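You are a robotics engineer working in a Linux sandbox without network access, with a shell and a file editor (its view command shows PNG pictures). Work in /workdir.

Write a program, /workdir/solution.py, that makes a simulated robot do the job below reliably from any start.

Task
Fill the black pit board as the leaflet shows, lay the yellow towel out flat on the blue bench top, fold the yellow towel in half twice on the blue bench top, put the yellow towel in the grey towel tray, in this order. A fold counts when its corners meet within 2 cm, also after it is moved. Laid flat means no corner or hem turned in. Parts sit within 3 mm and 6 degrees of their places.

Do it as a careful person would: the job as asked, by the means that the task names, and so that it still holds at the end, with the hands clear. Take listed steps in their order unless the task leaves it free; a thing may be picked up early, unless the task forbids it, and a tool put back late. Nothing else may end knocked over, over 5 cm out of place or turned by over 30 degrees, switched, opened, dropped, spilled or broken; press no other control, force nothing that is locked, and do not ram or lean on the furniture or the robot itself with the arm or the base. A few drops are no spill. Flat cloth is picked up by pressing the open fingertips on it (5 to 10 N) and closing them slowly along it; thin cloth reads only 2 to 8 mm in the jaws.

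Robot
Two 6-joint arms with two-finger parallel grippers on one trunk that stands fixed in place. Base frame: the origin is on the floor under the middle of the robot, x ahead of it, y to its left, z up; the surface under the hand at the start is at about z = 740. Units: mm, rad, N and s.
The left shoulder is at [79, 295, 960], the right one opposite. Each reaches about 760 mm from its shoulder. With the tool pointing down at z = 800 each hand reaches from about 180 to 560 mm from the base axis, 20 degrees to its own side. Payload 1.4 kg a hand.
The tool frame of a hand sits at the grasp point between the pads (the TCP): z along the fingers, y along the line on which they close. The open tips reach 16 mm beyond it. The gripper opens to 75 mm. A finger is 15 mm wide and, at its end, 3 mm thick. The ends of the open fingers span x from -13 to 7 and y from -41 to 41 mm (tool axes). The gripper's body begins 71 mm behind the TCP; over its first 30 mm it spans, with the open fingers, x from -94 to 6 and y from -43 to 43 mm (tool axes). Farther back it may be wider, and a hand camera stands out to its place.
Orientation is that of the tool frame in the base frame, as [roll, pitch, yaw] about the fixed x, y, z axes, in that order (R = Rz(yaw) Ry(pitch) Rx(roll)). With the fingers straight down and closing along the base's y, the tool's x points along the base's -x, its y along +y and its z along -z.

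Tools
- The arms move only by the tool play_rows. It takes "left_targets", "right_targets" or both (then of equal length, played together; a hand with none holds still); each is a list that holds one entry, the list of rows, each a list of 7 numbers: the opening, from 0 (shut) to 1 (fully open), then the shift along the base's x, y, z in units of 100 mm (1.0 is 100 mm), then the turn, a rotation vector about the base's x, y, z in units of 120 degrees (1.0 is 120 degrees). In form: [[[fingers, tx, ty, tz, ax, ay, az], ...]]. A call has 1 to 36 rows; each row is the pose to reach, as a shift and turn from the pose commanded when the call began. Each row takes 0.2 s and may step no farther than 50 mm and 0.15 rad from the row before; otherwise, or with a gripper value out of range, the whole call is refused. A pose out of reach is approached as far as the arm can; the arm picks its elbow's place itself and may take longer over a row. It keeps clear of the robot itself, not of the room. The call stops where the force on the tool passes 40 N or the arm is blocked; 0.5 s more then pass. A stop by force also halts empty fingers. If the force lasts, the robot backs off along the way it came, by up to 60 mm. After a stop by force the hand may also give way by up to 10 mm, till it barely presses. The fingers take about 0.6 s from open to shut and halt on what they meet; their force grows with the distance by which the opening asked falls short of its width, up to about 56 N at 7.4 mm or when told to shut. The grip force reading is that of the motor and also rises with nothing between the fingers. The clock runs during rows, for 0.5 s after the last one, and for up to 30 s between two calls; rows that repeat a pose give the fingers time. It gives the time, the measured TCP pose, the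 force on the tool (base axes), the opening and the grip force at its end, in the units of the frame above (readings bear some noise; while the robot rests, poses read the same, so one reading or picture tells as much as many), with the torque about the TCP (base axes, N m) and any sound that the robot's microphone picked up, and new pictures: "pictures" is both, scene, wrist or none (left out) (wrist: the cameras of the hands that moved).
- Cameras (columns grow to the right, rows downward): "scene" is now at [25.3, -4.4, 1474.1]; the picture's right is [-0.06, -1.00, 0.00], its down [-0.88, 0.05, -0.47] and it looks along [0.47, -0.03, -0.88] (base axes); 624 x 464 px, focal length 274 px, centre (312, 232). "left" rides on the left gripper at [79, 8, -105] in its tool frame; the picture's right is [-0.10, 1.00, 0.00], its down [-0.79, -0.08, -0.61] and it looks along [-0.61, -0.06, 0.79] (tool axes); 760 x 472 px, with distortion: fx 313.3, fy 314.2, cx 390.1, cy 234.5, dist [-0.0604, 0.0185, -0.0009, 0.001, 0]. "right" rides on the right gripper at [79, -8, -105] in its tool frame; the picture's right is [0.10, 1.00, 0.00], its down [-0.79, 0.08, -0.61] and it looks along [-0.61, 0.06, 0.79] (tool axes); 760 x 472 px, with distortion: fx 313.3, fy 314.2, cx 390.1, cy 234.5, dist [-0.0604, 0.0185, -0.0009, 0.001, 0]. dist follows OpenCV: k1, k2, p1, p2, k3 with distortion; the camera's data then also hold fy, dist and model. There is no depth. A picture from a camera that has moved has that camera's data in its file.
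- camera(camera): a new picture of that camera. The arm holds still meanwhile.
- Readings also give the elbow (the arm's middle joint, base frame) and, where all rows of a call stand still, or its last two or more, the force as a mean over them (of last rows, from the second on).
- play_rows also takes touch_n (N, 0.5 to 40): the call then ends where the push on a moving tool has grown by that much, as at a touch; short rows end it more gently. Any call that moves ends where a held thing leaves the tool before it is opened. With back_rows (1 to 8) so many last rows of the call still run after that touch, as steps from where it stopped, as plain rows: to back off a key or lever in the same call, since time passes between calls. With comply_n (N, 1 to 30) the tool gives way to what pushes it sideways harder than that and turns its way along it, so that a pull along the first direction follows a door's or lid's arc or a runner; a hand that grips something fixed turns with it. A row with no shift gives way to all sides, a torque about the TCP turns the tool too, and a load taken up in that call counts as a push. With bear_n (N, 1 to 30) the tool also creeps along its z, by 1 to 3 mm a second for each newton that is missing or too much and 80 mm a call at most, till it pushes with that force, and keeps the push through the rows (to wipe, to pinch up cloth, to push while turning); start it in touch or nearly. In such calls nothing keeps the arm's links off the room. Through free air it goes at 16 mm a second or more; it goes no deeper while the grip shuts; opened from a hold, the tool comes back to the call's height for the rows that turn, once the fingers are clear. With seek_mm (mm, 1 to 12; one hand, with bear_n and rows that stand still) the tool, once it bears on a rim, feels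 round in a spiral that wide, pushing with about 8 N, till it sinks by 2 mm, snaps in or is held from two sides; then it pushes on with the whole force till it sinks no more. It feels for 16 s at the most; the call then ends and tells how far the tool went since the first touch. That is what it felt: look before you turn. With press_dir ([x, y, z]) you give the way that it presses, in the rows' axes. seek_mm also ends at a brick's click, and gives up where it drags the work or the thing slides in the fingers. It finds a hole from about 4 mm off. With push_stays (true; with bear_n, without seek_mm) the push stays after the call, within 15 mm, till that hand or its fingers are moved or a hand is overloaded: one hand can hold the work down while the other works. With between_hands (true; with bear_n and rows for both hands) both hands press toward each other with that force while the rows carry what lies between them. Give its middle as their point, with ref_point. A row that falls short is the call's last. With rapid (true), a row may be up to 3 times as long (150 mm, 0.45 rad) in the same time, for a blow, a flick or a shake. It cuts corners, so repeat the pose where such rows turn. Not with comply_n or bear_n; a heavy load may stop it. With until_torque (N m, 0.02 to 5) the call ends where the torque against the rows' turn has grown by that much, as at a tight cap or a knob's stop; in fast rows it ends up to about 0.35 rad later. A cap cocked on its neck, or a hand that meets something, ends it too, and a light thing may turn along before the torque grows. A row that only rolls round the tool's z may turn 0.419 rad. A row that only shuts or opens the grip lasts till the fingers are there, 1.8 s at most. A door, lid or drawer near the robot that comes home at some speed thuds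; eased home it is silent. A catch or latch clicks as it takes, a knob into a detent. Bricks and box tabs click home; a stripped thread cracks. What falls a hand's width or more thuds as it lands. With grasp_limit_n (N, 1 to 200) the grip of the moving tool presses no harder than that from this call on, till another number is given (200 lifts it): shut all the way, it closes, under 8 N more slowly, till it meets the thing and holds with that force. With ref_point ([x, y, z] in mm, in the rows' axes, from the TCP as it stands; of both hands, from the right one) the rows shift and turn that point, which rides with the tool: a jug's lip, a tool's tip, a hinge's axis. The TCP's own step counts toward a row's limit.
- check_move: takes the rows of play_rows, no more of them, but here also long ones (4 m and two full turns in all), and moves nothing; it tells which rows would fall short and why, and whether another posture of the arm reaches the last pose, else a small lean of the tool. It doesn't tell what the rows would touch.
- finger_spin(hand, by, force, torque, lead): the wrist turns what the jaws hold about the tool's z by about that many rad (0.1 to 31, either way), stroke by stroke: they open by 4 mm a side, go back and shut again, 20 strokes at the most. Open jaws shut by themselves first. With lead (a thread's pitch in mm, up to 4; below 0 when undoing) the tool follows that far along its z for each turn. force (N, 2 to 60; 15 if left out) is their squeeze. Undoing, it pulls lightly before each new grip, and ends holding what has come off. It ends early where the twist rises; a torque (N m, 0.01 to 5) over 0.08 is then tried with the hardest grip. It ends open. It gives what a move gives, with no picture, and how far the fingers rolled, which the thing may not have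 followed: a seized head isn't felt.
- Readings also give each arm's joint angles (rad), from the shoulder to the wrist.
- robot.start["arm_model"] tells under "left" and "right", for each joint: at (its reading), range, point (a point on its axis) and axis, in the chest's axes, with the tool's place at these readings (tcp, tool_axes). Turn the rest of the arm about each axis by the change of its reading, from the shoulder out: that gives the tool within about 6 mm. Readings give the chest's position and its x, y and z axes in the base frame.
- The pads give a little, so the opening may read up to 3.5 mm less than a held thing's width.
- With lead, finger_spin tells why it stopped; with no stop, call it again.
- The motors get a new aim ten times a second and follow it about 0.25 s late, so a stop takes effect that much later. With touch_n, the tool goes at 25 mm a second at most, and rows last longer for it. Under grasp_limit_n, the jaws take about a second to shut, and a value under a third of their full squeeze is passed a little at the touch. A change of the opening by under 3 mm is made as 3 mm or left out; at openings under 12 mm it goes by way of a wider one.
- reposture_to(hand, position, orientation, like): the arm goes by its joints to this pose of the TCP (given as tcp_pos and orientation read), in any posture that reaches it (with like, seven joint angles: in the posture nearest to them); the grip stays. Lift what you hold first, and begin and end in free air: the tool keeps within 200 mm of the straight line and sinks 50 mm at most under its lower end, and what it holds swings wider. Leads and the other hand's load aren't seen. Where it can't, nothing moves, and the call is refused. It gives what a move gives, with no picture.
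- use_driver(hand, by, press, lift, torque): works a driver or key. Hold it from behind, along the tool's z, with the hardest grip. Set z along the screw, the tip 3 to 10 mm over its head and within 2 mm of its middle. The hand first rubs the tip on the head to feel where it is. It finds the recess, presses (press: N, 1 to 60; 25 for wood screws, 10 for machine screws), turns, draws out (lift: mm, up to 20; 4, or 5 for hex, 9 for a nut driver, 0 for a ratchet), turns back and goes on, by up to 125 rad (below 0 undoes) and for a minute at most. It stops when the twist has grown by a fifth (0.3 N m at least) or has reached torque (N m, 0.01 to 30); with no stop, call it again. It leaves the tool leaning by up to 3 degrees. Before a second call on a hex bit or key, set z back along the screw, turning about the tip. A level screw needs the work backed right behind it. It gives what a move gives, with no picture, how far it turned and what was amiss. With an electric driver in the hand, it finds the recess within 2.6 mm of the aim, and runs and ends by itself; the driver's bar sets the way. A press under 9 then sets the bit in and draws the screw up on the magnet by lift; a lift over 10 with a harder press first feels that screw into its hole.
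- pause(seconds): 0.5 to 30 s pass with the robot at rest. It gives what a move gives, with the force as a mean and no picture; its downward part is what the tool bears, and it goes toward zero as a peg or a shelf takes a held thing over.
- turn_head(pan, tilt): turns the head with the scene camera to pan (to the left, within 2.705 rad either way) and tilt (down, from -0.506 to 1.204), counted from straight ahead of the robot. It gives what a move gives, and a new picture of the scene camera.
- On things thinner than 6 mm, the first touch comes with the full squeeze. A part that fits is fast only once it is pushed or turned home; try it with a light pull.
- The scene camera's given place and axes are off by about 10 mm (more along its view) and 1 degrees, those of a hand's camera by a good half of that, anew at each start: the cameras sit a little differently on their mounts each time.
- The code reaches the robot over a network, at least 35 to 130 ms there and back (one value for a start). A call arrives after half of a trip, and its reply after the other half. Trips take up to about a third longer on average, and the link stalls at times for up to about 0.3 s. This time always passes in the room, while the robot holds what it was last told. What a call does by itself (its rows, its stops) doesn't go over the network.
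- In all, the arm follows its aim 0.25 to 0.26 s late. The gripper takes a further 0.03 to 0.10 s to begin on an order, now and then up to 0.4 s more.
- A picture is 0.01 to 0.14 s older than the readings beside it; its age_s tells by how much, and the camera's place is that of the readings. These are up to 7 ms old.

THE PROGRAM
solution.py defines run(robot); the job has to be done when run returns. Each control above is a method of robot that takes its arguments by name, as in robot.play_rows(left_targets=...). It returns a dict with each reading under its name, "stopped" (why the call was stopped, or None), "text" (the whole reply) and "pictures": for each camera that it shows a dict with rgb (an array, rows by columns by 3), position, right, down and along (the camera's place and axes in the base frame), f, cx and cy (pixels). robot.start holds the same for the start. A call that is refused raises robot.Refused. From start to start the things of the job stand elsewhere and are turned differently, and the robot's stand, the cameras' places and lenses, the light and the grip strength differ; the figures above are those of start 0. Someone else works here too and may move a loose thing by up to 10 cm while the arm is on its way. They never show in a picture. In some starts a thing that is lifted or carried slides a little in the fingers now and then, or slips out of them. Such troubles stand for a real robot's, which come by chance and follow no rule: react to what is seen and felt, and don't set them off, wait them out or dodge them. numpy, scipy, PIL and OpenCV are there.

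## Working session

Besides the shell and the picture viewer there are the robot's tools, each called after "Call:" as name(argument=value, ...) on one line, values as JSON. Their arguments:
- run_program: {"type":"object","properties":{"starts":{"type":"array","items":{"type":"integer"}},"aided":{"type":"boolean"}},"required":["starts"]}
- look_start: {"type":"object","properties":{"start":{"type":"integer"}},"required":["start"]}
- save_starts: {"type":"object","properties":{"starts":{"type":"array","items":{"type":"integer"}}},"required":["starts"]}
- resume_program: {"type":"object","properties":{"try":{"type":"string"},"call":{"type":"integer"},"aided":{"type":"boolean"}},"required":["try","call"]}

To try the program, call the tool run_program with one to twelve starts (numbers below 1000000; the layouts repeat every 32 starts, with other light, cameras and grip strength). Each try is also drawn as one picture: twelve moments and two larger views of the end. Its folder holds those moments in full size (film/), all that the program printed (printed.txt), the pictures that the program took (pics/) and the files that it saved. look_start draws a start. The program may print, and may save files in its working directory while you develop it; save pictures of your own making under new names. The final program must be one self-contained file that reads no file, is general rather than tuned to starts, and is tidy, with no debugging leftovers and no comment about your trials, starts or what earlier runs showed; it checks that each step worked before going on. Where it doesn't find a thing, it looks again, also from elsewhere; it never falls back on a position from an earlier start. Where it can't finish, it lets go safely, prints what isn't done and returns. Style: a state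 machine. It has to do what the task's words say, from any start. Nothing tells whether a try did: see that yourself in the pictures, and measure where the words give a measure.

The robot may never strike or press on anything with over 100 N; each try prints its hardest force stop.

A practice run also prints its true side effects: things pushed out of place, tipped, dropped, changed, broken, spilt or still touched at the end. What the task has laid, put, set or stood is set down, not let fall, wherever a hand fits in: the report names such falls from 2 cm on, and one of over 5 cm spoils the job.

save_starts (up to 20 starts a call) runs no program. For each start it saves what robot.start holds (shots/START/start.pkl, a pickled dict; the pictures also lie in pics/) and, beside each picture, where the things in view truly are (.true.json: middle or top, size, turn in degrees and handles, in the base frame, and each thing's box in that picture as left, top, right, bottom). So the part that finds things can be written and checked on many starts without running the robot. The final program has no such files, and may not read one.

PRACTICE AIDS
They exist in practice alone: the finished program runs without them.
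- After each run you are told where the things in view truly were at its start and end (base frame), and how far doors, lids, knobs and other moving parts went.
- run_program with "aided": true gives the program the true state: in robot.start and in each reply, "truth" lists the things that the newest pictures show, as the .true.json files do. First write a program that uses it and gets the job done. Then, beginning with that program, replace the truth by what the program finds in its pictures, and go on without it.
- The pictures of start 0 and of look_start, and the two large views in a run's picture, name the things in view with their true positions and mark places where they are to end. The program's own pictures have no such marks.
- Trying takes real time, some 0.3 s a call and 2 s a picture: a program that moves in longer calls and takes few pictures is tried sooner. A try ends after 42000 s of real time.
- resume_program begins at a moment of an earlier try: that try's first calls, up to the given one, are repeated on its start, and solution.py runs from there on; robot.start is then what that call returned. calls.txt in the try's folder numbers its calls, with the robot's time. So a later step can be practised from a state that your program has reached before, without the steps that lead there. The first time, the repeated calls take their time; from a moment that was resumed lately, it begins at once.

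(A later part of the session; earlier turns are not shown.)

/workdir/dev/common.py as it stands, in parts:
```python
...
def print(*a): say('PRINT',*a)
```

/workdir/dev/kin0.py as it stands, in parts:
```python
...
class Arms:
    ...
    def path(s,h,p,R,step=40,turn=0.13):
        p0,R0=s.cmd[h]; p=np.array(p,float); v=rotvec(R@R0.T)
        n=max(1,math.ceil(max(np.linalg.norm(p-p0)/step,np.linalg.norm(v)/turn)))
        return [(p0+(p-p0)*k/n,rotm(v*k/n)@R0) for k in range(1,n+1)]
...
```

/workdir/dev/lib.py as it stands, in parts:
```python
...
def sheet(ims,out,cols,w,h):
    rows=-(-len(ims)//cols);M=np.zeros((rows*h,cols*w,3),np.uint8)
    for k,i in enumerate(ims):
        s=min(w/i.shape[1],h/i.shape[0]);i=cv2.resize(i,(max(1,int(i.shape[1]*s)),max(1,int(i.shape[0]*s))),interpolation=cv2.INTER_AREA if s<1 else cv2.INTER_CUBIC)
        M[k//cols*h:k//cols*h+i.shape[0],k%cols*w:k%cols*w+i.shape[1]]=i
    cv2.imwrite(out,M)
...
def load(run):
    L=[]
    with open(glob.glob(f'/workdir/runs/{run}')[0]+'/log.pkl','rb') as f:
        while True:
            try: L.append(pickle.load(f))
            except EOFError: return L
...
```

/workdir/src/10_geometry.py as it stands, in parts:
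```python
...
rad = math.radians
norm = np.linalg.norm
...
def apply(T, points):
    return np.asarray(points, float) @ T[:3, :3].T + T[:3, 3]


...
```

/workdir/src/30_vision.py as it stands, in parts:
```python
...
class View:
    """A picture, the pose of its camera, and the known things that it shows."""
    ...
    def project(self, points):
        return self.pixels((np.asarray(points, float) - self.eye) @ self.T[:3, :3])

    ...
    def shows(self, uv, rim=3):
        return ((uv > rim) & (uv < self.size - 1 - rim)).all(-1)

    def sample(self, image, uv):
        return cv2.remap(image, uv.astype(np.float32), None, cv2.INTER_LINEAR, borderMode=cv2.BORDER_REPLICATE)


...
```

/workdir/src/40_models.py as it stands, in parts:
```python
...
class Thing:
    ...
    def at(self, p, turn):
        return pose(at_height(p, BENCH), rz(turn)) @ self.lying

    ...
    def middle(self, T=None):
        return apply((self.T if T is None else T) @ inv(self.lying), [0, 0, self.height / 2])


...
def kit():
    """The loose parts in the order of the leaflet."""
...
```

```bash
cd /workdir; cat src/60_moving.py src/90_job.py
```

```text
# ---------------------------------------------------------------- getting about without touching

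SIGHT_LINE = unit([-0.33, 0.0, 0.94])


def strain(arm, T):
    """How awkward a pose is for the arm; infinite where it cannot be held."""
    leeway, elbow = arm.leeway(T), angles_for(arm.hand, T)[2]
    return math.inf if leeway < 0.04 or elbow < 0.6 else max(0, 0.3 - leeway) * 5 + max(0, 1.1 - elbow) * 4


def crowding(clearance, least=3.0):
    return math.inf if clearance < least else max(0, 12 - clearance) / 4


def least_costly(choices, surcharge):
    """The best of some (cost, ...) choices, or None; the surcharge is only reckoned for those that can win."""
    best = (math.inf,)
    for choice in sorted(choices, key=lambda choice: choice[0]):
        if choice[0] >= best[0]:
            break
        best = min(best, (choice[0] + surcharge(choice), *choice[1:]), key=lambda choice: choice[0])
    return best if best[0] < math.inf else None


def aside(hand):
    """Where an arm waits while the other works."""
    return tool([330, 290 if hand == "left" else -380, 1040], 0, rad(30))


class Mover:
    """Chooses poses and ways for the arms that keep clear of the scene and of each other."""

    def __init__(self, rig, scene):
        self.rig, self.scene, self.arms = rig, scene, rig.arms

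    def other(self, arm):
        return self.arms[OTHER[arm.hand]]

    def room(self, arm, *but, other=True):
        """A function that gives the arm's clearance at a pose; with low, the fingers may be down at the bench."""
        things = self.scene.obstacles(arm.held, self.other(arm).held, *but)
        mate = self.other(arm).balls(self.other(arm).T) if other else None

        def clearance(T, width=None, low=False, loaded=True):
            balls = arm.balls(T, width, loaded)
            heights = (balls[:, 2] - balls[:, 3])[balls[:, 3] > (15 if low else -1)] - BENCH
            most = min(75.0, heights.min())
            if T[0, 3] < 350:
                most = gap(arm.balls(arm.reading_at(T), width, False), [(PLATFORM, pose())], most)
            return gap(balls, things, min(most, gap_between(balls, mate)) if other else most)

        return clearance

    def way(self, arm, goal, margin, but=()):
        """The shortest clear way through a few raised poses."""
        clearance, start = self.room(arm, *but), arm.true(arm.aim)
        ends = [(T, clearance(T)) for T in (start, goal)]
        vias = [shifted(T, [-0.2 * rise, 0, rise]) for T in (start, goal) for rise in (30, 70, 130, 210)]
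        halfway = sweep(arm.hand, start, goal, 2)[0]
        vias += [shifted(halfway, [dx, 0, rise]) for dx in (-70, 0, 70) for rise in (40, 110, 200)]
        vias += [aside(arm.hand), tool([380, 180 * SIDE[arm.hand], 1000], 0, rad(20))]
        poses = [start, goal] + [T for T in vias if arm.leeway(T) > 0.02]
        angles = [angles_for(arm.hand, T) * JOINT_WEIGHTS for T in poses]
        lengths = cdist(angles, angles) + 0.05

        def is_clear(T):
            needed = min([margin] + [left - 1 + 0.2 * norm(offset(E, T) * [1, 1, 1, 100, 100, 100]) for E, left in ends])
            return clearance(T) > needed

        legs = {}
        while True:
            before = shortest_path(lengths, indices=0, return_predecessors=True)[1]
            if before[1] < 0:
                raise Trouble("there is no clear way for the arm")
            route = [1]
            while route[0] != 0:
                route.insert(0, before[route[0]])
            for leg in zip(route, route[1:]):
                if leg not in legs:
                    legs[leg] = sweep(arm.hand, poses[leg[0]], poses[leg[1]])
                    if not all(is_clear(T) for T in legs[leg]):
                        lengths[leg] = 0
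                        break
            else:
                return [T for leg in zip(route, route[1:]) for T in legs[leg]]

    def travel(self, arm, goal, margin=25, but=(), rest=1):
        other = self.other(arm)
        if not other.held and gap_between(arm.balls(goal), other.balls(other.T)) < 60:
            self.step_aside(other)
        if self.rig.play({arm: self.way(arm, goal, margin, but)}, 0.75 if arm.held else 1.0, rest, trust=0.5):
            raise Trouble("the arm was stopped on its way")

    def step_aside(self, arm):
        if norm(arm.T[:3, 3] - aside(arm.hand)[:3, 3]) > 40:
            if self.rig.play({arm: self.way(arm, aside(arm.hand), 25)}, trust=0.5):
                raise Trouble("the arm was stopped on its way")

    def park(self):
        """Raise both arms out of the head's sight."""
        ways = {arm: self.way(arm, parked(hand), 25) for hand, arm in self.arms.items()}
        count = max(len(way) for way in ways.values())
        ways = {arm: [pose_along([arm.T] + way, s) for s in np.linspace(0, len(way), count + 1)[1:]] for arm, way in ways.items()}
        if self.rig.play(ways, trust=0.5):
            raise Trouble("the arms were stopped on their way up")

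    def viewpoints(self, arm, target, distances, leans=(-20, 0, 15, 30, 45), margin=30):
        """Poses from which the hand's camera sees a point, the handiest first."""
        clearance, choices = self.room(arm, other=False), []
        for k, distance in enumerate(distances):
            for lean, heading in itertools.product(leans, range(-160, 161, 20)):
                T = tool(target, rad(heading), rad(lean))
                T = shifted(T, -T[:3, :3] @ (arm.mount[:3, 3] + distance * SIGHT_LINE))
                angles = angles_for(arm.hand, T)
                if angles[2] > 0.85 and arm.leeway(T) > 0.08:
                    choices.append((arm.distance(T) + abs(lean - 15) / 30 + abs(angles[5]) + k, T))
        for _, T in sorted(choices, key=lambda choice: choice[0]):
            eye = apply(T, arm.mount[:3, 3])
            blocked = first_hit(self.scene.things(), eye, unit(target - eye)[None])[0][0] < norm(target - eye) - 60
            if not blocked and clearance(T) > margin:
                yield T

    def look_at(self, arm, target, distances, **options):
        """A picture of a point from the hand's camera, or None where the arm cannot get a view."""
        for T in self.viewpoints(arm, target, distances, **options):
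            self.travel(arm, T)
            return self.rig.hand_view(arm)
        return None

    def refit_board(self, view, spread=(6, 6, 5, 1.2, 1.2, 1.2), reach=30):
        """The board's outline in a hand's picture, starting from where it was last seen."""
        board, view = self.scene.board, view.among(self.scene.things(self.scene.board, *self.scene.seated()))
        solids = board.solids + [moved(s, part.seat) for part in self.scene.seated() for s in part.solids]
        guesses = [board.T]
        if reach:
            tries = [board.T @ pose([0, 0, z], rz(rad(a))) for a, z in ((0, 0), (-4, 0), (4, 0), (0, 14), (0, -14))]
            guesses = [T for _, T in slide(view, solids, tries, reach, BENCH_BLUE)[:1]]
        fits = [Fit([view], solids, T, spread, board.T, (10, 6, 4, 3, 2), BENCH_BLUE) for T in guesses]
        return fits[0] if fits and fits[0].share > 0.6 and fits[0].count > 50 else None

    def find_board(self, first):
        """Find the board again from farther off; gives the view that shows it."""
        board = self.scene.board
        for arm, distances in ((first, (340, 400, 280)), (self.other(first), (400, 480, 560))):
            view = self.look_at(arm, board.middle(), distances, margin=50)
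            fit = view and self.refit_board(view, (40, 40, 8, 2, 2, 10), 60)
            if view and not fit:
                fit = self.scene.find(view, board, board.spot()[0], least=0.5)
            if fit:
                board.T = fit.T
                return view
        raise Trouble("the board is not to be seen")


# ---------------------------------------------------------------- calibration


def find_mount(rig, arm):
    """Where the hand's camera really sits, from the outline of the fingers in its picture."""
    view = rig.hand_view(arm)
    view.T, view.things = CAMERA_MOUNT[arm.hand], []
    solids = [moved(s, pose([0, side * arm.width / 2, 0])) for side in (1, -1) for s in FINGERS[side]] + PALM
    guesses = [pose(-view.T[:3, 2] * d) for d in range(-30, 36, 5)]
    guess = pose(slide(view, solids, guesses, 50, ANY_BACKDROP)[0][1][:3, 3])
    fit = Fit([view], solids, guess, [8, 8, 10, 0.3, 0.3, 0.3], pose(), (12, 8, 5, 3, 2), ANY_BACKDROP)
    if fit.share < 0.6:
        raise Trouble("the fingers are unclear in the hand's picture")
    arm.mount = inv(fit.T) @ view.T


def board_sightings(mover, arm, count=6):
    """See the board from poses that differ widely; (reading, board in the tool frame, weights) for each."""
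    board = mover.scene.board
    poses = list(mover.viewpoints(arm, board.middle(), (290, 350, 420, 500, 580), (0, 15, 30, 45), margin=70))
    angles = np.array([angles_for(arm.hand, T) for T in poses]) * [1.5, 1.5, 1, 1, 1, 0.5]
    nearness = np.array([np.clip(1.5 - norm(T[:3, 3] - board.middle()) / 500, 0.2, 1) for T in poses])
    chosen = [0]
    while len(chosen) < min(count + 3, len(poses)):
        chosen.append((cdist(angles, angles[chosen]).min(1) * nearness).argmax())
    planned, spare, sightings = chosen[:count], chosen[count:], []
    while planned:
        k = min(planned, key=lambda k: arm.distance(poses[k]))
        planned.remove(k)
        mover.travel(arm, poses[k], margin=60, rest=2)
        fit = mover.refit_board(mover.rig.hand_view(arm), (40, 40, 40, 6, 6, 6), 90)
        if fit and fit.count > 100:
            weights = np.linalg.cholesky(inv(fit.cov / 4 + np.diag([0.3] * 3 + [0.001] * 3) ** 2)).T
            sightings.append((arm.read, inv(arm.T) @ fit.T, weights))
        elif spare:
            planned.append(spare.pop(0))
    if len(sightings) < 3:
        raise Trouble("the board was not seen well enough to calibrate the arm")
    return sightings


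def calibrate(sightings, board):
    """Find each arm's joint offsets and sag, and the board's place, that make all sightings agree."""
    place, turn = board.spot()

    def residuals(x):
        T = board.at(place[:2] + 15 * x[:2], turn + rad(1.5) * x[2])
        misses = [x]
        for (arm, seen), own in zip(sightings.items(), x[3:].reshape(-1, 12)):
            arm.offsets, arm.sag = rad(2.5) * own[:6], rad(0.3) + rad(0.12) * own[6:9]
            twist = pose(R=rotm(rad(0.25) * own[9:]))
            for read, relative, weights in seen:
                miss = weights @ offset(arm.true(read) @ twist @ relative, T)
                misses.append(miss / (1 + miss @ miss / 60) ** 0.25)
        board.T = T
        return np.concatenate(misses)

    x = least_squares(residuals, np.zeros(3 + 12 * len(sightings)), max_nfev=25).x
    misses = residuals(x)
    for arm, own in zip(sightings, x[3:].reshape(-1, 12)):
        arm.mount = pose(R=rotm(rad(0.25) * own[9:])) @ arm.mount
    return misses[len(x) :]
# ---------------------------------------------------------------- the job as a state machine

SETBACKS_ALLOWED = 12


class Job:
    """Each state does one step, checks it and gives the state that follows."""

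    def __init__(self, robot):
        self.rig, self.scene = Rig(robot), Scene()
        self.mover = Mover(self.rig, self.scene)
        self.handler = Handler(self.mover)
        self.arms = self.rig.arms
        self.stage = self.get_ready
        self.setbacks = 0

    def run(self):
        state = self.stage
        while state:
            try:
                state = state()
            except Trouble as trouble:
                print(f"Setback: {trouble}.")
                self.setbacks += 1
                state = self.recover if self.setbacks <= SETBACKS_ALLOWED else self.give_up

    def must_find(self, view, thing, near=None, least=0.5):
        fit = self.scene.find(view, thing, near, least=least)
        if not fit:
            raise Trouble(f"the {thing.name} is not to be seen")
        return fit.T

    def survey(self):
        """Look at all things from the head."""
        self.mover.park()
        scene, view = self.scene, self.rig.head_view()
        if scene.board.T is None:
            scene.board.T = self.must_find(view, scene.board)
        else:
            seen = scene.find(view, scene.board, scene.board.spot()[0], least=0.5)
            if seen and norm(seen.T[:2, 3] - scene.board.T[:2, 3]) > 10:
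                scene.board.T = seen.T
        scene.find_leaflet(view)
        scene.find_heap(view)
        scene.tray.T = self.must_find(view, scene.tray, least=0.3)
        scene.glimpse(view, [part for part in scene.parts if part.seat is None])

    def align_head(self):
        """Correct the head camera's pose by the bench top and, once the hands have measured it, by the board."""
        scene, self.rig.head_error = self.scene, np.eye(4)
        view = self.rig.head_view()
        given, view.T = view.T, scene.find_bench(view)
        if scene.board.T is not None:
            shift = scene.board.spot()[0] - scene.board.spot(self.must_find(view, scene.board))[0]
            if norm(shift) < 35:
                view.T, scene.bench.T = shifted(view.T, shift), shifted(scene.bench.T, shift)
        self.rig.head_error = inv(given) @ view.T

    def get_ready(self):
        self.mover.park()
        self.rig.call("turn_head", pan=0.04 * self.setbacks * (-1) ** self.setbacks, tilt=1.05)
        for arm in self.arms.values():
            find_mount(self.rig, arm)
        self.scene.board.T = None
        self.align_head()
        self.survey()
        return self.calibrate_arms

    def calibrate_arms(self):
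        sightings = {}
        for hand in ("right", "left"):
            sightings[self.arms[hand]] = board_sightings(self.mover, self.arms[hand])
            self.mover.travel(self.arms[hand], parked(hand), rest=0)
        self.misses = calibrate(sightings, self.scene.board)
        self.align_head()
        self.survey()
        self.stage = self.fill_board
        return self.stage

    def fill_board(self):
        loose = [part for part in self.scene.parts if part.seat is None]
        if not loose:
            return self.check_board
        self.handler.seat(self.handler.fetch(loose[0]))
        return self.fill_board

    def check_board(self):
        return None

    def recover(self):
        """Put down what the hands hold, look at everything anew and take up the stage again."""
        self.free_hands()
        if self.stage != self.get_ready:
            self.survey()
        return self.stage

    def free_hands(self):
        for arm in self.arms.values():
            if arm.held and arm.width < arm.held.width - 5:
                arm.held = None
        holding = [arm for arm in self.arms.values() if arm.held]
        if len(holding) == 2:
            self.rig.grip({holding[0]: holding[0].held.width + 2 * PLAY}, grasp_limit_n=200)
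            holding.pop(0).held = None
        for arm in holding:
            self.handler.put_aside(arm)
        self.rig.grip({arm: 50 for arm in self.arms.values()}, grasp_limit_n=200)

    def give_up(self):
        return None


def run(robot):
    Job(robot).run()
```

```bash
cd /workdir; cat src/70_parts.py
```

```text
# ---------------------------------------------------------------- handling the parts

PAD = np.array([-1.5, 0.0, 9.5])
PLAY = 12.0
SQUEEZE = 45
LEANS = range(-20, 41, 10)


Style = collections.namedtuple("Style", "lean skew roll grip", defaults=(0, 0, 0))
Style.__doc__ = "How to take a part: the hand's lean, turn off the part's axis and roll about it; which grip of a pen."


def holding(point, heading, lean, floor=-math.inf, roll=0.0, width=0.0):
    """The tool pose with the pads at a point, or as near over it as the fingertips stay above a floor."""
    T = pose(point, rz(heading) @ rx(roll) @ ry(math.pi - lean)) @ pose(-PAD)
    lowest = apply(T, [[x, y * width / 2, 16.2] for x in (-5.5, 6.5) for y in (-1, 1)])[:, 2].min()
    return shifted(T, UP * max(0.0, floor - lowest))


def grasps(part, T, style):
    """Tool poses for taking a part that rests at T."""
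    turn = part.spot(T)[1] + rad(style.skew)
    if isinstance(part, Pen):
        point = apply(T, [0, 0, part.grips[style.grip]])
        return [holding(point, turn, rad(style.lean), point[2] - part.width / 2 + 1.5, rad(style.roll), part.width)]
    headings = turn + np.radians(np.arange(90, 450, 60 if part.period < rad(90) else 20))
    return [holding(T[:3, 3], heading, rad(style.lean), T[2, 3] + part.flange + 2) for heading in headings]


def makeshift_styles(part):
    """All ways to take a part just to move it, and what each costs."""
    if isinstance(part, Pen):
        styles = itertools.product((-15, 0, 15, 30), (0, 180), (0, -12, 12, -22, 22, -32, 32), (0, 1))
    else:
        styles = itertools.product(range(-45, 46, 5), (0, -15, 15, 30))
    styles = [Style(*style) for style in styles]
    return {s: abs(s.lean - 15) / 30 + abs(wrap(s.skew, 180)) / 15 + abs(s.roll) / 10 for s in styles}


def resting_hold(part, style):
    """A part's pose in the hand that has taken it off the bench."""
    T = part.at([0, 0], 0)
    return inv(grasps(part, T, style)[0]) @ T


def upright_hold(part, lean, side=1):
    """A part's pose in the hand that seats it. A pen is gripped across its clip's direction."""
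    if isinstance(part, Pen):
        return inv(holding([0, 0, part.grips[1]], side * rad(90), rad(lean)))
    return resting_hold(part, Style(lean))


def hands_apart(part, giving, taking):
    """The gap between two hands that hold one part so."""
    return gap_between(*(placed(inv(hold), hand_balls(part.width + 2 * PLAY)) for hold in (giving, taking)))


def fitting_styles(part, leans):
    """The ways to take a part after which it can be seated with one of these leans, and what each costs."""
    if isinstance(part, Ring):
        return {Style(lean): cost for lean, cost in leans.items()}
    styles = {}
    for style in [Style(lean, skew) for lean in LEANS for skew in (0, 180)]:
        gaps = {lean: hands_apart(part, resting_hold(part, style), upright_hold(part, lean)) for lean in leans}
        styles[style] = abs(style.lean - 15) / 20 + min(leans[lean] + crowding(gaps[lean]) for lean in leans)
    return styles


class Handler:
    """Takes the parts off the bench and seats them on the board."""

    def __init__(self, mover):
        self.mover, self.rig, self.scene, self.arms = mover, mover.rig, mover.scene, mover.arms

    def cheapest(self, arm, choices, clearance, width, rise):
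        """The best of some (cost, tool pose, ...) choices that the arm can come down to from `rise` above."""

        def tightness(choice):
            return crowding(min(clearance(shifted(choice[1], UP * z), width, True, False) for z in (0, rise / 2, rise)))

        choices = [(c[0] + max(strain(arm, c[1]), strain(arm, shifted(c[1], UP * rise))), *c[1:]) for c in choices]
        return least_costly(choices, tightness)

    def seating(self, arm, part, hold):
        """The best (cost, tool pose, the part's pose on the board) for a part that is held so, or None."""
        board, choices = self.scene.board, []
        taken = [other.seat[:3, 3] for other in self.scene.seated()]
        for seat, turn in itertools.product(part.seats, range(0, 360, 15)):
            if all(norm(seat - other) > 10 for other in taken):
                place = pose(seat, rz(rad(turn)))
                unlike = isinstance(part, Ring) and abs(wrap(rad(turn), part.period)) > 0.01
                far_first = 8 - norm(apply(board.T, seat) - shoulder(arm.hand)) / 100
                choices.append((0.8 * unlike + far_first, board.T @ place @ inv(hold), place))
        return self.cheapest(arm, choices, self.mover.room(arm, part, other=False), part.width + 9, part.depth + 22)

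    def seating_leans(self, part):
        """The arm that is to seat a part, and what each lean of its hand costs there."""
        for arm in self.by_nearness(self.scene.board.middle()):
            seatings = {lean: self.seating(arm, part, upright_hold(part, lean)) for lean in LEANS}
            costs = {lean: best[0] + abs(lean - 15) / 20 for lean, best in seatings.items() if best}
            if costs:
                return arm, costs
        raise Trouble(f"the place of the {part.name} is out of reach")

    def by_nearness(self, point):
        return sorted(self.arms.values(), key=lambda arm: norm(point - shoulder(arm.hand)))

    def best_grasp(self, arm, part, styles, T=None):
        """The best (cost, tool pose) for taking a part, given what each style costs later, or None."""
        choices = [
            (cost + arm.distance(G) / 6, G)
            for style, cost in styles.items()
            for G in grasps(part, part.T if T is None else T, style)
        ]
        for but in ((part,), (part, self.scene.heap)):
            best = self.cheapest(arm, choices, self.mover.room(arm, *but, other=False), part.width + PLAY, 40)
            if best:
                return best
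        return None

    def recognise(self, view, part):
        """Update a resting part's pose from a hand's picture; tells whether it was seen."""
        fit = resting_fit(view.among(self.scene.things(part)), part, part.T)
        if fit.share < 0.75 or fit.count < 30:
            other = self.scene.find(view, part, part.spot()[0], least=0.5)
            fit = other if other and other.share > fit.share else fit
        if fit.share < 0.5 or fit.count < 25:
            return False
        part.T = fit.T
        return True

    def confirm(self, part, first):
        """Get a close look at a resting part, with a certain arm if that can; tells whether it is there."""
        for arm, distances in ((first, (230, 280, 340)), (first, (400, 330, 460)), (self.mover.other(first), (300, 400))):
            view = self.mover.look_at(arm, part.middle(), distances)
            if view and self.recognise(view, part):
                return True
        part.T = None
        return False

    def inspect(self, part, first):
        """Make sure where a part rests; if it is not where it was seen, the hands' cameras search the bench."""
        if part.T is not None and self.confirm(part, first):
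            return
        middle = self.scene.bench.T[1, 3]
        spots = [np.array([x, middle + y, BENCH]) for x in (200, 520) for y in (420, 140, -140, -420)]
        for spot in sorted(spots, key=lambda spot: abs(spot[1] - first.T[1, 3]) + spot[0]):
            view = self.mover.look_at(self.by_nearness(spot)[0], spot, (380, 320, 460))
            fit = view and self.scene.find(view, part, least=0.5)
            if fit:
                part.T = fit.T
                if self.confirm(part, first):
                    return
        raise Trouble(f"the {part.name} is nowhere to be seen")

    def fetch(self, part):
        """Get a part into the hand that is to seat it; gives that arm."""
        seater, leans = self.seating_leans(part)
        picker = self.mover.other(seater) if isinstance(part, Pen) else seater
        styles = fitting_styles(part, leans)
        self.inspect(part, picker)
        if not self.best_grasp(picker, part, styles):
            self.bring_nearer(part, picker, styles)
        self.pick(picker, part, styles)
        if picker is not seater:
            self.hand_over(picker, seater, leans)
        return seater

    def bring_nearer(self, part, picker, styles):
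        """Move a part to where it can be taken in one of the styles."""
        anyhow = makeshift_styles(part)
        for arm in self.by_nearness(part.middle()):
            if self.best_grasp(arm, part, anyhow):
                self.pick(arm, part, anyhow)
                self.put_aside(arm, lambda T: self.best_grasp(picker, part, styles, T))
                return self.inspect(part, picker)
        raise Trouble(f"the {part.name} cannot be taken where it lies")

    def pick(self, arm, part, styles):
        """Take a part off the bench in one of the styles."""
        arm.opening = part.width + PLAY + 8
        for _ in range(4):
            best = self.best_grasp(arm, part, styles)
            if not best:
                raise Trouble(f"the {part.name} cannot be taken where it lies")
            above = shifted(best[1], UP * 40)
            if norm(offset(arm.T, above) * [1, 1, 0.5, 40, 40, 40]) < 9:
                break
            self.mover.travel(arm, above, margin=20)
            if not self.recognise(self.rig.hand_view(arm), part):
                self.inspect(part, arm)
        else:
            raise Trouble(f"the {part.name} does not keep still")
        grasp, arm.opening = best[1], part.width + PLAY
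        self.rig.settle({arm: shifted(grasp, UP * 22)}, tries=1)
        self.rig.settle({arm: shifted(grasp, UP * 6)}, tries=1, speed=0.3)
        self.rig.settle({arm: grasp}, within=1.5, tries=2, speed=0.2)
        self.take(arm, part)
        self.rig.straight({arm: shifted(arm.T, UP * 25)}, 0.3)
        self.check_hold(arm)

    def take(self, arm, part):
        """Shut the jaws on a part, which they set square between them."""
        self.rig.grip({arm: 0}, grasp_limit_n=SQUEEZE)
        hold = inv(arm.T) @ part.T
        axis = hold[:3, 2]
        hold = pose(hold[:3, 3], rotm(np.cross(axis, unit(axis * [1, 0, 1]))) @ hold[:3, :3])
        gripped = apply(hold, [0, 0, (PAD - hold[:3, 3]) @ hold[:3, 2]])
        arm.held, arm.hold = part, shifted(hold, [0, -gripped[1], 0])
        self.check_hold(arm)

    def check_hold(self, arm):
        part = arm.held
        part.T = arm.T @ arm.hold
        if not part.width - 5 < arm.width < part.width + 6.5:
            arm.held, part.T = None, part.at(*part.spot())
            raise Trouble(f"the {part.name} is not in the jaws")

    def refit_hold(self, arm, view):
        """Measure how the part sits in the jaws."""
        part, fits = arm.held, []
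        view, pad = view.among(self.scene.things(part)), arm.T @ pose(PAD)
        solids = [moved(solid, pose(-PAD) @ arm.hold) for solid in part.solids]
        for shift, tip in ((0, 0), (5, 0), (0, 8), (0, -8)):
            T = pad @ pose([0, 0, shift], ry(rad(tip)))
            fits.append(Fit([view], solids, T, [3, 0.5, 3, 1, 5, 1], pad, (14, 8, 5, 3, 2), BENCH_BLUE))
            if fits[-1].share > 0.8:
                break
        best = max(fits, key=lambda fit: fit.count)
        if best.share > 0.5 and best.count > 25:
            arm.hold = inv(arm.T) @ best.T @ pose(-PAD) @ arm.hold
        self.check_hold(arm)

    def meeting(self, giver, taker, leans):
        """The best (cost, giver's pose, taker's pose, taker's hold) for passing a pen on, low over the bench."""
        part, choices = giver.held, []
        backs = {giver: pose([0, 0, -50]), taker: pose([0, 0, -part.clear - 12])}
        holds = [(cost, upright_hold(part, lean, side)) for lean, cost in leans.items() for side in (1, -1)]
        holds = [(cost + crowding(hands_apart(part, giver.hold, hold), 1.0), hold) for cost, hold in holds]
        turns = Rotation.random(1500, random_state=0).as_matrix()
        turns = turns[turns[:, 2, 2] < 0.2]
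        places = itertools.cycle(itertools.product((300, 370), (-120, -40, 40), (830, 870, 930, 1000)))
        for R, place in zip(turns, places):
            G = pose(place, R)
            own = strain(giver, G) + (place[2] - 830) / 60 + giver.distance(G) / 8
            for cost, hold in sorted(holds, key=lambda entry: entry[0])[:4] if own < 10 else ():
                T = G @ giver.hold @ inv(hold)
                apart = strain(taker, T @ backs[taker]) + strain(giver, G @ backs[giver])
                choices.append((own + cost + max(strain(taker, T), apart), G, T, hold))
        rooms = {arm: self.mover.room(arm, other=False) for arm in (giver, taker)}

        def tightness(choice):
            G, T, wide = choice[1], choice[2], part.width + 2 * PLAY
            around = [rooms[a](P @ back, wide) for a, P in ((giver, G), (taker, T)) for back in (pose(), backs[a])]
            arms = gap_between(giver.balls(G, wide, False), taker.balls(T, wide))
            return crowding(min(around) - 12) + crowding(arms, 1.0)

        return least_costly(choices, tightness)

    def hand_over(self, giver, taker, leans):
        """Pass a pen to the other hand, which takes it from its upper end."""
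        part = giver.held
        self.refit_hold(giver, self.rig.hand_view(giver))
        best = self.meeting(giver, taker, leans)
        if not best:
            raise Trouble(f"the hands cannot meet to pass the {part.name}")
        hold, taker.opening = best[3], part.width + 2 * PLAY
        self.mover.travel(giver, best[1], margin=20)
        self.refit_hold(giver, self.rig.hand_view(giver))
        self.mover.travel(taker, part.T @ inv(hold) @ pose([0, 0, -part.clear - 12]), margin=20)
        for back in (part.clear - 25, 20, 0):
            self.check_hold(giver)
            view = self.rig.hand_view(taker).among(self.scene.things(part) + gripper(giver.T, giver.width))
            guess = slide(view, part.solids, [part.T], 30, BENCH_BLUE)[:1] or [(0, part.T)]
            fit = Fit([view], part.solids, guess[0][1], [4, 4, 4, 1.5, 1.5, 1.5], part.T, behind=BENCH_BLUE)
            part.T = fit.T if fit.share > 0.5 and fit.count > 25 else part.T
            self.rig.settle({taker: part.T @ inv(hold) @ pose([0, 0, -back])}, 1.5, 1 if back else 2, 0.3)
        self.take(taker, part)
        self.rig.grip({giver: part.width + 2 * PLAY}, grasp_limit_n=200)
        giver.held = None
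        self.rig.straight({giver: giver.T @ pose([0, 0, -50])}, 0.5)
        self.refit_hold(taker, self.rig.hand_view(taker))
        self.mover.step_aside(giver)

    def lower(self, arm, goal):
        """Let the held part down in steps, as the soft joints lag; gives how far above the goal it stays."""
        for _ in range(8):
            height = arm.T[2, 3] - goal[2, 3]
            if height < 1.5 or arm.force[2] > 5:
                break
            self.rig.settle({arm: shifted(goal, UP * max(height - 14, -1.5))}, tries=1, speed=0.2)
        return arm.T[2, 3] - goal[2, 3]

    def let_go(self, arm, rise):
        part, arm.held = arm.held, None
        self.rig.grip({arm: part.width + 9}, grasp_limit_n=200)
        self.rig.straight({arm: shifted(arm.T, UP * rise)}, 0.5)

    def put_aside(self, arm, suits=lambda T: True):
        """Set the part in the jaws down on a free spot of the bench; a pen as flat as the hand allows."""
        part, choices = arm.held, []
        low, high = self.scene.bounds()
        slants = (0, 20, 40, 60) if isinstance(part, Pen) else (0,)
        for x, y, turn, slant in itertools.product(range(250, 480, 45), range(-280, 281, 70), range(0, 360, 30), slants):
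            if x > low[0] + part.radius + 15 and low[1] + 100 < y < high[1] - 100:
                T = part.at([x, y], rad(turn))
                if isinstance(part, Pen):
                    T = T @ pose(R=ry(rad(-slant)) @ rz(-bearing(arm.hold[2, :2])))
                choices.append((abs(x - 340) / 100 + abs(y) / 150 + slant / 2, T @ inv(arm.hold), T))
        clearance, things = self.mover.room(arm, other=False), self.scene.obstacles(part)

        def tightness(choice):
            room = min(clearance(choice[1], part.width + 9, True, False), gap(placed(choice[2], part.balls), things) - 25)
            return crowding(room) if room < 3 or suits(choice[2]) else math.inf

        choices = [(c + max(strain(arm, G), strain(arm, shifted(G, UP * 40))), G, T) for c, G, T in choices]
        best = least_costly(choices, tightness)
        if not best:
            raise Trouble(f"there is no free spot for the {part.name}")
        self.mover.travel(arm, shifted(best[1], UP * 25), margin=20)
        self.lower(arm, best[1])
        part.T = part.at(*part.spot(best[2]))
        self.let_go(arm, 50)

    def sight_seat(self, arm):
        """Look at the board and at the part in the jaws, in one picture; tells whether the board was seen."""
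        view = self.rig.hand_view(arm)
        self.check_hold(arm)
        fit = self.mover.refit_board(view, reach=0) or self.mover.refit_board(view, reach=50)
        if fit:
            self.scene.board.T = fit.T
        self.refit_hold(arm, view)
        return fit is not None

    def over_seat(self, arm, place, height):
        return self.scene.board.T @ shifted(place, UP * height) @ inv(arm.hold)

    def approach_seat(self, arm):
        """Carry the part in the jaws to above its place, wherever the board is by then; gives that place."""
        part, board = arm.held, self.scene.board
        for _ in range(4):
            best = self.seating(arm, part, arm.hold)
            if not best:
                raise Trouble(f"the {part.name} cannot be seated as it is held")
            self.mover.travel(arm, self.over_seat(arm, best[2], part.depth + 40), margin=20)
            if not self.sight_seat(arm):
                self.mover.find_board(arm)
            elif norm(part.T[:2, 3] - (board.T @ best[2])[:2, 3]) < 20:
                return best[2]
        raise Trouble("the board does not keep still")

    def insert(self, arm, place, feel):
        """Line the part up over its place and let it down, feeling round if need be; tells whether it went home."""
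        part = arm.held
        for height in (14, 8, 6, 5, 4):
            self.rig.settle({arm: self.over_seat(arm, place, part.depth + height)}, tries=1, speed=0.35)
            if not self.sight_seat(arm):
                return False
            miss = (inv(self.scene.board.T @ place) @ part.T)[:3, 3] - UP * part.depth
            if norm(miss[:2]) < 1.0 and miss[2] < 13:
                break
        home = self.over_seat(arm, place, 0)
        if self.lower(arm, home) > 6 and feel:
            self.rig.press([arm], 6, 2, seek_mm=5)
        self.check_hold(arm)
        return arm.T[2, 3] - home[2, 3] < 6

    def seat(self, arm):
        """Set the part in the jaws on its peg or into its tube, and let go."""
        part = arm.held
        for attempt in range(4):
            place = self.approach_seat(arm)
            if self.insert(arm, place, attempt > 0):
                part.seat = place
                return self.let_go(arm, part.clear)
            self.rig.lift([arm], part.depth + 20)
        raise Trouble(f"the {part.name} did not go home")

    def at_home(self, view, part):
        """How much of a seated part's outline shows where it should; None if too little of it is in sight."""
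        fit = Fit([view.among(self.scene.things(part))], part.solids, part.T, [1, 1, 1, 2, 2, 20], reaches=(4, 3, 2), behind=BENCH_BLUE)
        return fit.share if len(fit.edges[0][3]) > 20 else None
```

```bash
cd /workdir; cat dev/hook.py dev/common.py dev/ex9.py dev/lib.py dev/mock.py dev/fake.py dev/sub.py dev/pics.py dev/show.sh; cat tmp/tester.py
```

```text
import pickle, time, traceback, os
np.set_printoptions(precision=1, suppress=True, linewidth=200)
_t0=time.time();_LOG=[];_NOW=[0.0];_TRUTH={};_LAST=[None]
def say(*a):
    with open('log.txt','a') as f: f.write(' '.join(map(str,('%4.0f %5.1f #%d'%(time.time()-_t0,_NOW[0],len(_LOG)),*a)))+'\n')
_call=Rig.call
def _logged(self,control,**k):
    r=_call(self,control,**k);_NOW[0]=r.get('time',_NOW[0])
    for t in r.get('truth',[]): _TRUTH.setdefault(t['name'],[]).append(t)
    _LOG.append(1);_LAST[0]=r
    with open('log.pkl','ab') as f: pickle.dump((control,k,r,{h:dict(T=a.T,aim=a.aim,mount=a.mount,width=a.width,hold=a.hold) for h,a in self.arms.items()}),f)
    if r.get('stopped'): say('  stop:',r['stopped'])
    if 'leant' in r.get('text',''): say('  LEANT:',[l for l in r['text'].split('\n') if 'leant' in l])
    return r
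Rig.call=_logged
START=int(os.getcwd().split('start')[-1].split('_')[0])
NAMES={'socket':'wheel nut socket'}
def truth_of(name,near):
    c=[t for k,v in _TRUTH.items() if k.endswith(name) for t in v[-6:] if 'centre' in t][::-1]
    return min(c,key=lambda t:round(norm(np.array(t['centre'][:2])-near[:2])/20),default=None)
def traced(cls,name,after=None):
    f=getattr(cls,name)
    def g(self,*a,**k):
        t=time.process_time()
        try: r=f(self,*a,**k)
        except Trouble as e: say(name,'TROUBLE',e);raise
        m=after(self,r,*a,**k) if after else ''
        if m is not None: say(name,m)
        return r
    g.__name__=name;setattr(cls,name,g)
def hold_text(arm):
    if arm.held is None: return 'empty'
    return '%s w%.1f hold %s tilt %.1f'%(arm.hand[0],arm.width,arm.hold[:3,3].round(1),np.degrees(np.arctan2(arm.hold[0,2],-arm.hold[2,2])))
def on_board(part):
    b=_TRUTH['black pit board'][-1];B=pose(at_height(b['centre'],BENCH),rz(rad(b['yaw'])));t=truth_of(part.name,apply(B,part.seat[:3,3]))
    return (apply(inv(B),t['centre'])-part.seat[:3,3]).round(1),t['tilt'],b['centre'],b['yaw']
def seat_note(H,r,arm):
    p=H.scene.seated()[-1];v=H.rig.hand_view(arm);f=H.mover.refit_board(v,reach=0)
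    if f: H.scene.board.T=f.T
    H.scene.things()
    return p.name,on_board(p) if _TRUTH else '',f and round(f.share,2),[(q.name[:3],None if s is None else round(s,2)) for q in H.scene.seated() for s in [H.at_home(v,q)]]
traced(Handler,'inspect',lambda H,r,p,a:(p.name,p.middle().round(),_TRUTH and truth_of(p.name,p.middle())['centre']))
traced(Handler,'confirm',lambda H,r,p,a:None if r else 'FAILED')
traced(Handler,'bring_nearer');traced(Handler,'put_aside')
traced(Handler,'pick',lambda H,r,a,p,s:hold_text(a))
traced(Handler,'hand_over',lambda H,r,g,t,l:hold_text(t))
traced(Handler,'refit_hold',lambda H,r,a,v:None)
traced(Handler,'sight_seat',lambda H,r,a:(r,hold_text(a),apply(inv(H.scene.board.T),a.held.T[:3,3]).round(1)))
traced(Handler,'lower',lambda H,r,a,g:(round(r,1),a.force))
traced(Handler,'seat',seat_note);traced(Mover,'find_board',lambda M,r,a:M.scene.board.spot())
traced(Job,'calibrate_arms',lambda J,r:(norm(J.misses.reshape(-1,6),axis=1),J.scene.board.spot(),_TRUTH and truth_of('pit board',J.scene.board.spot()[0])['centre'],[p.name for p in J.scene.parts if p.T is None]))
traced(Job,'recover');traced(Job,'get_ready');traced(Job,'fill_board',lambda J,r:None)
def print(*a): say('PRINT',*a)
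def run(robot):
  try:
    J=Job(robot);keep={0:range(8),1:range(5,8),2:range(0,5)}[START//32%3];all_parts=J.scene.parts
    def fill(self):
        loose=[p for k,p in enumerate(all_parts) if p.seat is None and k in keep]
        if not loose: self.mover.find_board(self.arms['left']);return None
        self.handler.seat(self.handler.fetch(loose[0]));return self.fill_board
    Job.fill_board=fill
    global SETBACKS_ALLOWED;SETBACKS_ALLOWED=3
    J.run()
  except Exception: say(traceback.format_exc())
import glob, pickle, json, time, os, sys
for _f in sorted(glob.glob('/workdir/src/[0-9]*.py')):
    exec(compile(open(_f).read(), _f, 'exec'))
np.set_printoptions(precision=2, suppress=True, linewidth=170)
def given(pic): return pose(pic['position'], Rotation.from_matrix(np.array([pic['right'],pic['down'],pic['along']]).T).as_matrix())
def read_pose(d,h): return pose(d[h+'_tcp_pos'],Rotation.from_euler('xyz',d[h+'_orientation']).as_matrix())
def draw(view, fits, scale=2, crop=True):
    im=cv2.resize(view.rgb[...,::-1].astype(np.uint8),None,fx=scale,fy=scale,interpolation=cv2.INTER_CUBIC); allp=[]
    for f in fits:
        for v,o,uv,cl in f.edges:
            if v is not view: continue
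            pr=v.project(apply(f.T,o.points)); ok=(abs(((pr-uv)*o.normal).sum(1))<1.2)&(cl>0); allp.append(pr)
            for p,k in zip(pr,ok): cv2.circle(im,tuple(np.round(((p+.5)*scale-.5)*4).astype(int).tolist()),4,(0,255,0) if k else (255,0,255),-1,cv2.LINE_AA,2)
    if crop and allp and len(np.vstack(allp)):
        a=np.vstack(allp);lo=np.maximum((a.min(0)-15)*scale,0).astype(int);hi=((a.max(0)+15)*scale).astype(int);im=im[lo[1]:hi[1],lo[0]:hi[0]]
    return im[::-1,::-1].copy() if view.size[0]==760 else im
def sheet(ims,out,cols,w,h):
    rows=-(-len(ims)//cols);M=np.zeros((rows*h,cols*w,3),np.uint8)
    for k,i in enumerate(ims):
        s=min(w/i.shape[1],h/i.shape[0]);i=cv2.resize(i,(max(1,int(i.shape[1]*s)),max(1,int(i.shape[0]*s))),interpolation=cv2.INTER_AREA if s<1 else cv2.INTER_CUBIC)
        M[k//cols*h:k//cols*h+i.shape[0],k%cols*w:k%cols*w+i.shape[1]]=i
    cv2.imwrite(out,M)
def hull_dist(view,solid_pts,T,uv_flat):
    l=apply(inv(view.T)@T,solid_pts);f=l[:,:2]/l[:,2:]*view.focal[0]
    r=cv2.convexHull(f.astype(np.float32),returnPoints=False).ravel();a=f[r];n=unit(np.roll(a,-1,0)-a)[:,::-1]*[1,-1]
    return (uv_flat@n.T-(a*n).sum(1)).max(1)
def flat_of(view,uv):
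    l=view.rays(uv)@view.T[:3,:3];return l[:,:2]/l[:,2:]*view.focal[0]
def finger_solids(w): return [Solid(p.points+[0,s*w/2,0],BLACK) for s in (1,-1) for p in FINGERS[s]]+PALM
def mount_of(h,pics):
    """camera pose in the tool frame from pictures of equal opening"""
    V=[View(p,CAMERA_MOUNT[h]) for p,w in pics];S=finger_solids(pics[0][1])
    G=[pose(-CAMERA_MOUNT[h][:3,2]*d) for d in range(-30,36,5)]
    T0=max((slide(v,S,G,50,behind=ANY_BACKDROP)[0] for v in V[:3]),key=lambda a:a[0])[1]
    f=Fit(V,S,pose(T0[:3,3]),[8,8,10,.3,.3,.3],prior=np.eye(4),reaches=(12,8,5,3,2),behind=ANY_BACKDROP)
    return inv(f.T)@CAMERA_MOUNT[h],f
def load(run):
    L=[]
    with open(glob.glob(f'/workdir/runs/{run}')[0]+'/log.pkl','rb') as f:
        while True:
            try: L.append(pickle.load(f))
            except EOFError: return L
def track(run,h,lo,hi):
    """integrated command vs reading"""
    L=load(run);s=int(run.split('start')[1])%32;C=None
    for n,(c,k,r,st) in enumerate(L,1):
        if h+'_tcp_pos' not in r: continue
        rd=read_pose(r,h)
        if C is None: C=read_pose(pickle.load(open(f'/workdir/shots/{s}/start.pkl','rb')),h)
        rows=k.get(h+'_targets',[[]])[0];step=np.zeros(3)
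        if rows: w=np.array(rows[-1]);step=w[1:4]*100;C=pose(C[:3,3]+step,rotm(w[4:]*rad(120))@C[:3,:3])
        if r.get('stopped'): C=rd
        if lo<=n<=hi: print(n,c[:4],len(rows),'t%.1f'%r['time'],'step',step.round(1),'read',rd[:3,3].round(1),'lag',(rd[:3,3]-C[:3,3]).round(1),'F',r[h+'_ft_force'],'w',r[h+'_gripper_width'],'STOP' if r.get('stopped') else '')
"""mock.py START [events]: runs solution.py on a kinematic stand-in (no cloth, no physics) in tmp/mock_startN"""
import sys,os,runpy,types
START_=int(sys.argv[1]);EV=sys.argv[2:]
exec(open('/workdir/dev/fake.py').read())
class Refused(Exception): pass
class Mock:
    Refused=Refused
    def __init__(s,n):
        s.M=world(n%32);s.S=s.M.scene;s.start=s.M.rig.robot.start;s.t=0;s.arms={h:Arm(h,s.start) for h in SIDE};s.hold={};s.n=0
        s.S.heap.solids[0].tone=tone(YELLOW);s.head=s.start['pictures']['scene'];s.picks=0
        s.S.tray.solids=[block((-113,113),(-108,108),(0,25),TRAY_GREY)]
    def reply(s,stopped=None,pictures={}):
        r=dict(stopped=stopped,text='',time=s.t,pictures=pictures)
        for h,a in s.arms.items():
            r.update({h+'_tcp_pos':a.read[:3,3].tolist(),h+'_orientation':Rotation.from_matrix(a.read[:3,:3]).as_euler('xyz').tolist(),h+'_gripper_width':a.width,h+'_ft_force':[0,0,0]})
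        return r
    def turn_head(s,pan,tilt):
        R=rz(pan)@ry(tilt);s.head=dict(s.head,position=[25,0,1474],right=-R[:,1],down=-R[:,2],along=R[:,0]);return s.camera('scene')
    def camera(s,camera):
        pic=dict(s.head if camera=='scene' else s.start['pictures'][camera]);T=given(pic) if camera=='scene' else s.arms[camera].T@CAMERA_MOUNT[camera]
        v=View(pic,T);y,x=np.mgrid[0:v.size[1],0:v.size[0]];th=s.S.things()[1:]+[(BENCH_TOP,s.S.bench.T),([block((-70,160),(-430,430),(800,870),BLACK)],pose())]
        for a in s.arms.values(): th+=gripper(a.T,a.width,FINGERS)
        d,w,t=first_hit(th,v.eye,v.rays(np.dstack([x,y])).reshape(-1,3));t[np.isnan(t[:,0])]=tone(BLACK);t[np.isinf(d)]=tone((170,165,160))
        g=t[:,0]/.6-(t[:,1]+t[:,2])/3;rgb=(np.exp(np.c_[g+t[:,1],g,g+t[:,2]])-10).reshape(x.shape+(3,))
        pic['rgb']=cv2.GaussianBlur(rgb,(0,0),.7).clip(0,255).astype(np.uint8);s.n+=1;cv2.imwrite('%03d_%s.png'%(s.n,camera),pic['rgb'][...,::-1]);return s.reply(pictures={camera:pic})
    def play_rows(s,pictures='none',**k):
        stopped=None
        for h,a in s.arms.items():
            rows=np.array(k.get(h+'_targets',[[]])[0])
            if not len(rows): continue
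            st=np.diff(np.vstack([np.r_[rows[0,0],np.zeros(6)],rows]),axis=0)
            if len(rows)>36 or norm(st[:,1:4],axis=1).max()>.5 or max(norm(rotvec(rotm(q[4:]*rad(120))@rotm(p[4:]*rad(120)).T)) for p,q in zip(np.vstack([np.zeros(7),rows]),rows))>.15: raise Refused('step too long')
            w=rows[-1];a.read=pose(a.read[:3,3]+100*w[1:4],rotm(w[4:]*rad(120))@a.read[:3,:3]);s.t+=.2*len(rows)/len([q for q in k if 'targets' in q])
            if 'bear_n' in k: a.read=a.reading_at(shifted(a.T,UP*max(-40,BENCH+3-apply(a.T,[0,0,16])[2])))
            want=w[0]*75
            if h in s.hold:
                p,H=s.hold[h];p.T=a.T@H
                drop='drop%d'%s.picks in EV and norm(w[1:4])>.6
                if drop: EV.remove('drop%d'%s.picks);stopped='the held thing left the tool';a.width=0
                if want>p.width or drop:
                    del s.hold[h]
                    if not any(q is p for q,_ in s.hold.values()) and (drop or min(norm(apply(s.S.board.T,q)-p.T[:3,3]) for q in p.seats)>4): p.T=p.at(p.middle(),p.spot()[1])
                else: continue
            elif want<10:
                for p in s.S.parts:
                    l=apply(inv(p.T)@a.T,PAD)
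                    if norm(l[:2])<12 and 0<l[2]<max(q.high[2] for q in p.solids) and a.width>p.width: s.hold[h]=p,inv(a.T)@p.T;want=p.width-1;s.picks+=1
            a.width=want
            for e in list(EV):
                if e.startswith('move'):
                    p=(s.S.parts+[s.S.board])[int(e[4:])]
                    if norm(a.T[:3,3]-p.middle())<130: p.T=shifted(p.T,[-50,70,0]);EV.remove(e)
        s.t+=.7;return s.reply(stopped)
d=f'/workdir/tmp/mock_start{START_}';os.system(f'rm -rf {d};mkdir -p {d}');m=Mock(START_);os.chdir(d)
runpy.run_path('/workdir/solution.py')['run'](m)
print('sim time',round(m.t),'pictures',m.n,[round(min(norm(apply(m.S.board.T,q)-p.T[:3,3]) for q in p.seats),1) for p in m.S.parts])
"""offline planning world from the truth of a layout"""
import re
exec(open('/workdir/dev/lib.py').read())
def layout(s):
    T={}
    for f in sorted(glob.glob(f'/workdir/shots/{s}/pics/*.true.json')):
        for t in json.load(open(f))['things']: T[(t['name'],tuple(np.round(np.array(t.get('centre',[0]))/30)))]=t
    for run in glob.glob(f'/workdir/runs/007_start{s}'):
        for c,k,r,st in load(os.path.basename(run)):
            for t in r.get('truth',[]): T[(t['name'],tuple(np.round(np.array(t.get('centre',[0]))/30)))]=t
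    return list(T.values())
class FakeRobot:
    Refused=ValueError
    def __init__(s,n): s.start=pickle.load(open(f'/workdir/shots/{n}/start.pkl','rb'))
def put(arm,T): arm.read=arm.aim=arm.reading_at(T);arm.angles=angles_for(arm.hand,arm.read)
def world(n):
    rig=Rig(FakeRobot(n));S=Scene();M=Mover(rig,S);names={'socket':'wheel nut socket','valve tool':'green valve tool','paint marker':'orange paint marker','pressure tester':'tyre pressure tester'}
    L=layout(n);S.bench.T=pose([570,[t for t in L if "board" in t["name"]][0]["centre"][1]-260,740]);S.truth={t['name']:t for t in L}
    for t in L:
        nm=t['name']
        if nm=='blue bench top': S.bench.T=pose(t['top'])
        if nm=='black pit board': S.board.T=S.board.at(t['centre'],rad(t['yaw']))
        if nm=='grey towel tray': S.tray.T=S.tray.at(t['centre'],rad(t['yaw']))
        if nm=='leaflet': S.leaflet.T=S.leaflet.at(t['centre'],rad(t['yaw']+90))
        if nm=='yellow towel':
            c=np.array(t['corners']+t['own_corners']);m=at_height(c.mean(0),740);foot=(c-m)*[1,1,0]
            S.heap=Thing('towel',[Solid(np.vstack([foot,.5*foot+[0,0,65]]))]);S.heap.T=pose(m)
        for p in S.parts:
            if names.get(p.name,p.name)==nm and p.T is None and not any(q.T is not None and norm(q.middle()-t['centre'])<20 for q in S.parts):
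                p.T=p.at(t['centre'],rad(t['yaw']+(90 if isinstance(p,Pen) else 0)));break
    if S.leaflet.T is None:
        far=apply(S.board.T,[[i*118,j*74,0] for i in(-1,1) for j in(-1,1)])[:,0].max();S.leaflet.T=S.leaflet.at([far+130,S.board.T[1,3]],0)
    for h,a in rig.arms.items(): put(a,aside(h))
    return M
def sub(f,a,b):
    f='/workdir/'+f;s=open(f).read();assert s.count(a)==1,(f,s.count(a),a);open(f,'w').write(s.replace(a,b))
def span(f,a,b,new):
    """replace from the start of a up to the start of b"""
    f='/workdir/'+f;s=open(f).read();assert s.count(a)==1,(f,s.count(a),a);i=s.index(a);j=s.index(b,i+1) if b else len(s);open(f,'w').write(s[:i]+new+s[j:])
"""pics.py cols run:call ... : the pictures of those (1-based) log entries; run:a-b for a range"""
exec(open('/workdir/dev/lib.py').read())
ims=[];cols=int(sys.argv[1]);C={}
for a in sys.argv[2:]:
    run,n=a.split(':');L=C.setdefault(run,None) or load(run);C[run]=L;lo,hi=(n.split('-')*2)[:2] if '-' in n else (n,n)
    for k in range(int(lo),int(hi)+1):
        for name,p in L[k-1][2].get('pictures',{}).items():
            im=p['rgb'][...,::-1];im=(im if name=='scene' else im[::-1,::-1]).copy();cv2.putText(im,f'{run[-3:]} #{k} {name}',(4,22),0,.8,(0,255,255),2);ims.append(im)
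W=1600//cols;sheet(ims,'/workdir/tmp/a.png',cols,W,int(W*.62));print(len(ims))
#!/bin/bash
# show.sh RUN [exclude-regex] [width]
sed -E 's/np\.float64\(([^)]*)\)/\1/g; s/array\(//g; s/\]\)/]/g; s/ +/ /g; s/ wheel nut//g; s/\.0([], ])/\1/g' /workdir/runs/$1/log.txt | grep -vE "${2:-^$}" | cut -c1-${3:-170}
exec(open('/workdir/dev/lib.py').read())
ims=[]
for run,lo,hi in (('014_start101',280,293),('014_start112',258,275)):
    L=load(run);part=kit()[7]
    for n,(c,k,r,st) in enumerate(L,1):
        if lo<=n<=hi and c=='camera' and 'right' in r['pictures']:
            s=st['right'];v=View(r['pictures']['right'],s['T']@s['mount'],gripper(s['T'],s['width']));t=[t for t in r['truth'] if 'tester' in t['name']][0]
            f=resting_fit(v,part,part.at(t['centre'],rad(t['yaw']+90)));print(n,s['T'][:3,3].round(),round(f.share,2),f.count,part.middle(f.T).round(),np.degrees(part.spot(f.T)[1]).round(1),t['centre'],t['yaw'])
            ims.append(draw(v,[f],crop=False))
sheet(ims[:9],'tmp/a.png',3,560,348)
```

```bash
cd /workdir; cat > tmp/tester2.py <<'E'
exec(open('/workdir/dev/lib.py').read())
ims=[]
part=kit()[7]
for run in sorted(glob.glob('runs/01[34]_*')):
    run=os.path.basename(run);L=load(run);c0=0
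    for n,(c,k,r,st) in enumerate(L,1):
        if c=='camera' and 'scene' not in r['pictures']:
            h=list(r['pictures'])[0];s=st[h];t=[t for t in r.get('truth',[]) if 'tester' in t['name']]
            if not t or n<45: continue
            v=View(r['pictures'][h],s['T']@s['mount']);T=part.at(t[0]['centre'],rad(t[0]['yaw']+90))
            d=norm(part.middle(T)-v.eye);uv=v.project(apply(T,[[0,0,0],[0,0,128]]))
            if d<330 and v.shows(uv).all() and c0<3:
                c0+=1
                z,y=np.mgrid[-20:150:.5,-25:25:.5];P=apply(T,np.dstack([0*z,y,z]))
                im=v.sample(v.rgb,v.project(P))[...,::-1].astype(np.uint8).copy();cv2.putText(im,'%s %d'%(run[-3:],d),(2,12),0,.4,(0,255,255),1);ims.append(im)
print(len(ims));sheet(ims[:24],'tmp/a.png',12,130,442)
E
python tmp/tester2.py
```

```text
8
```

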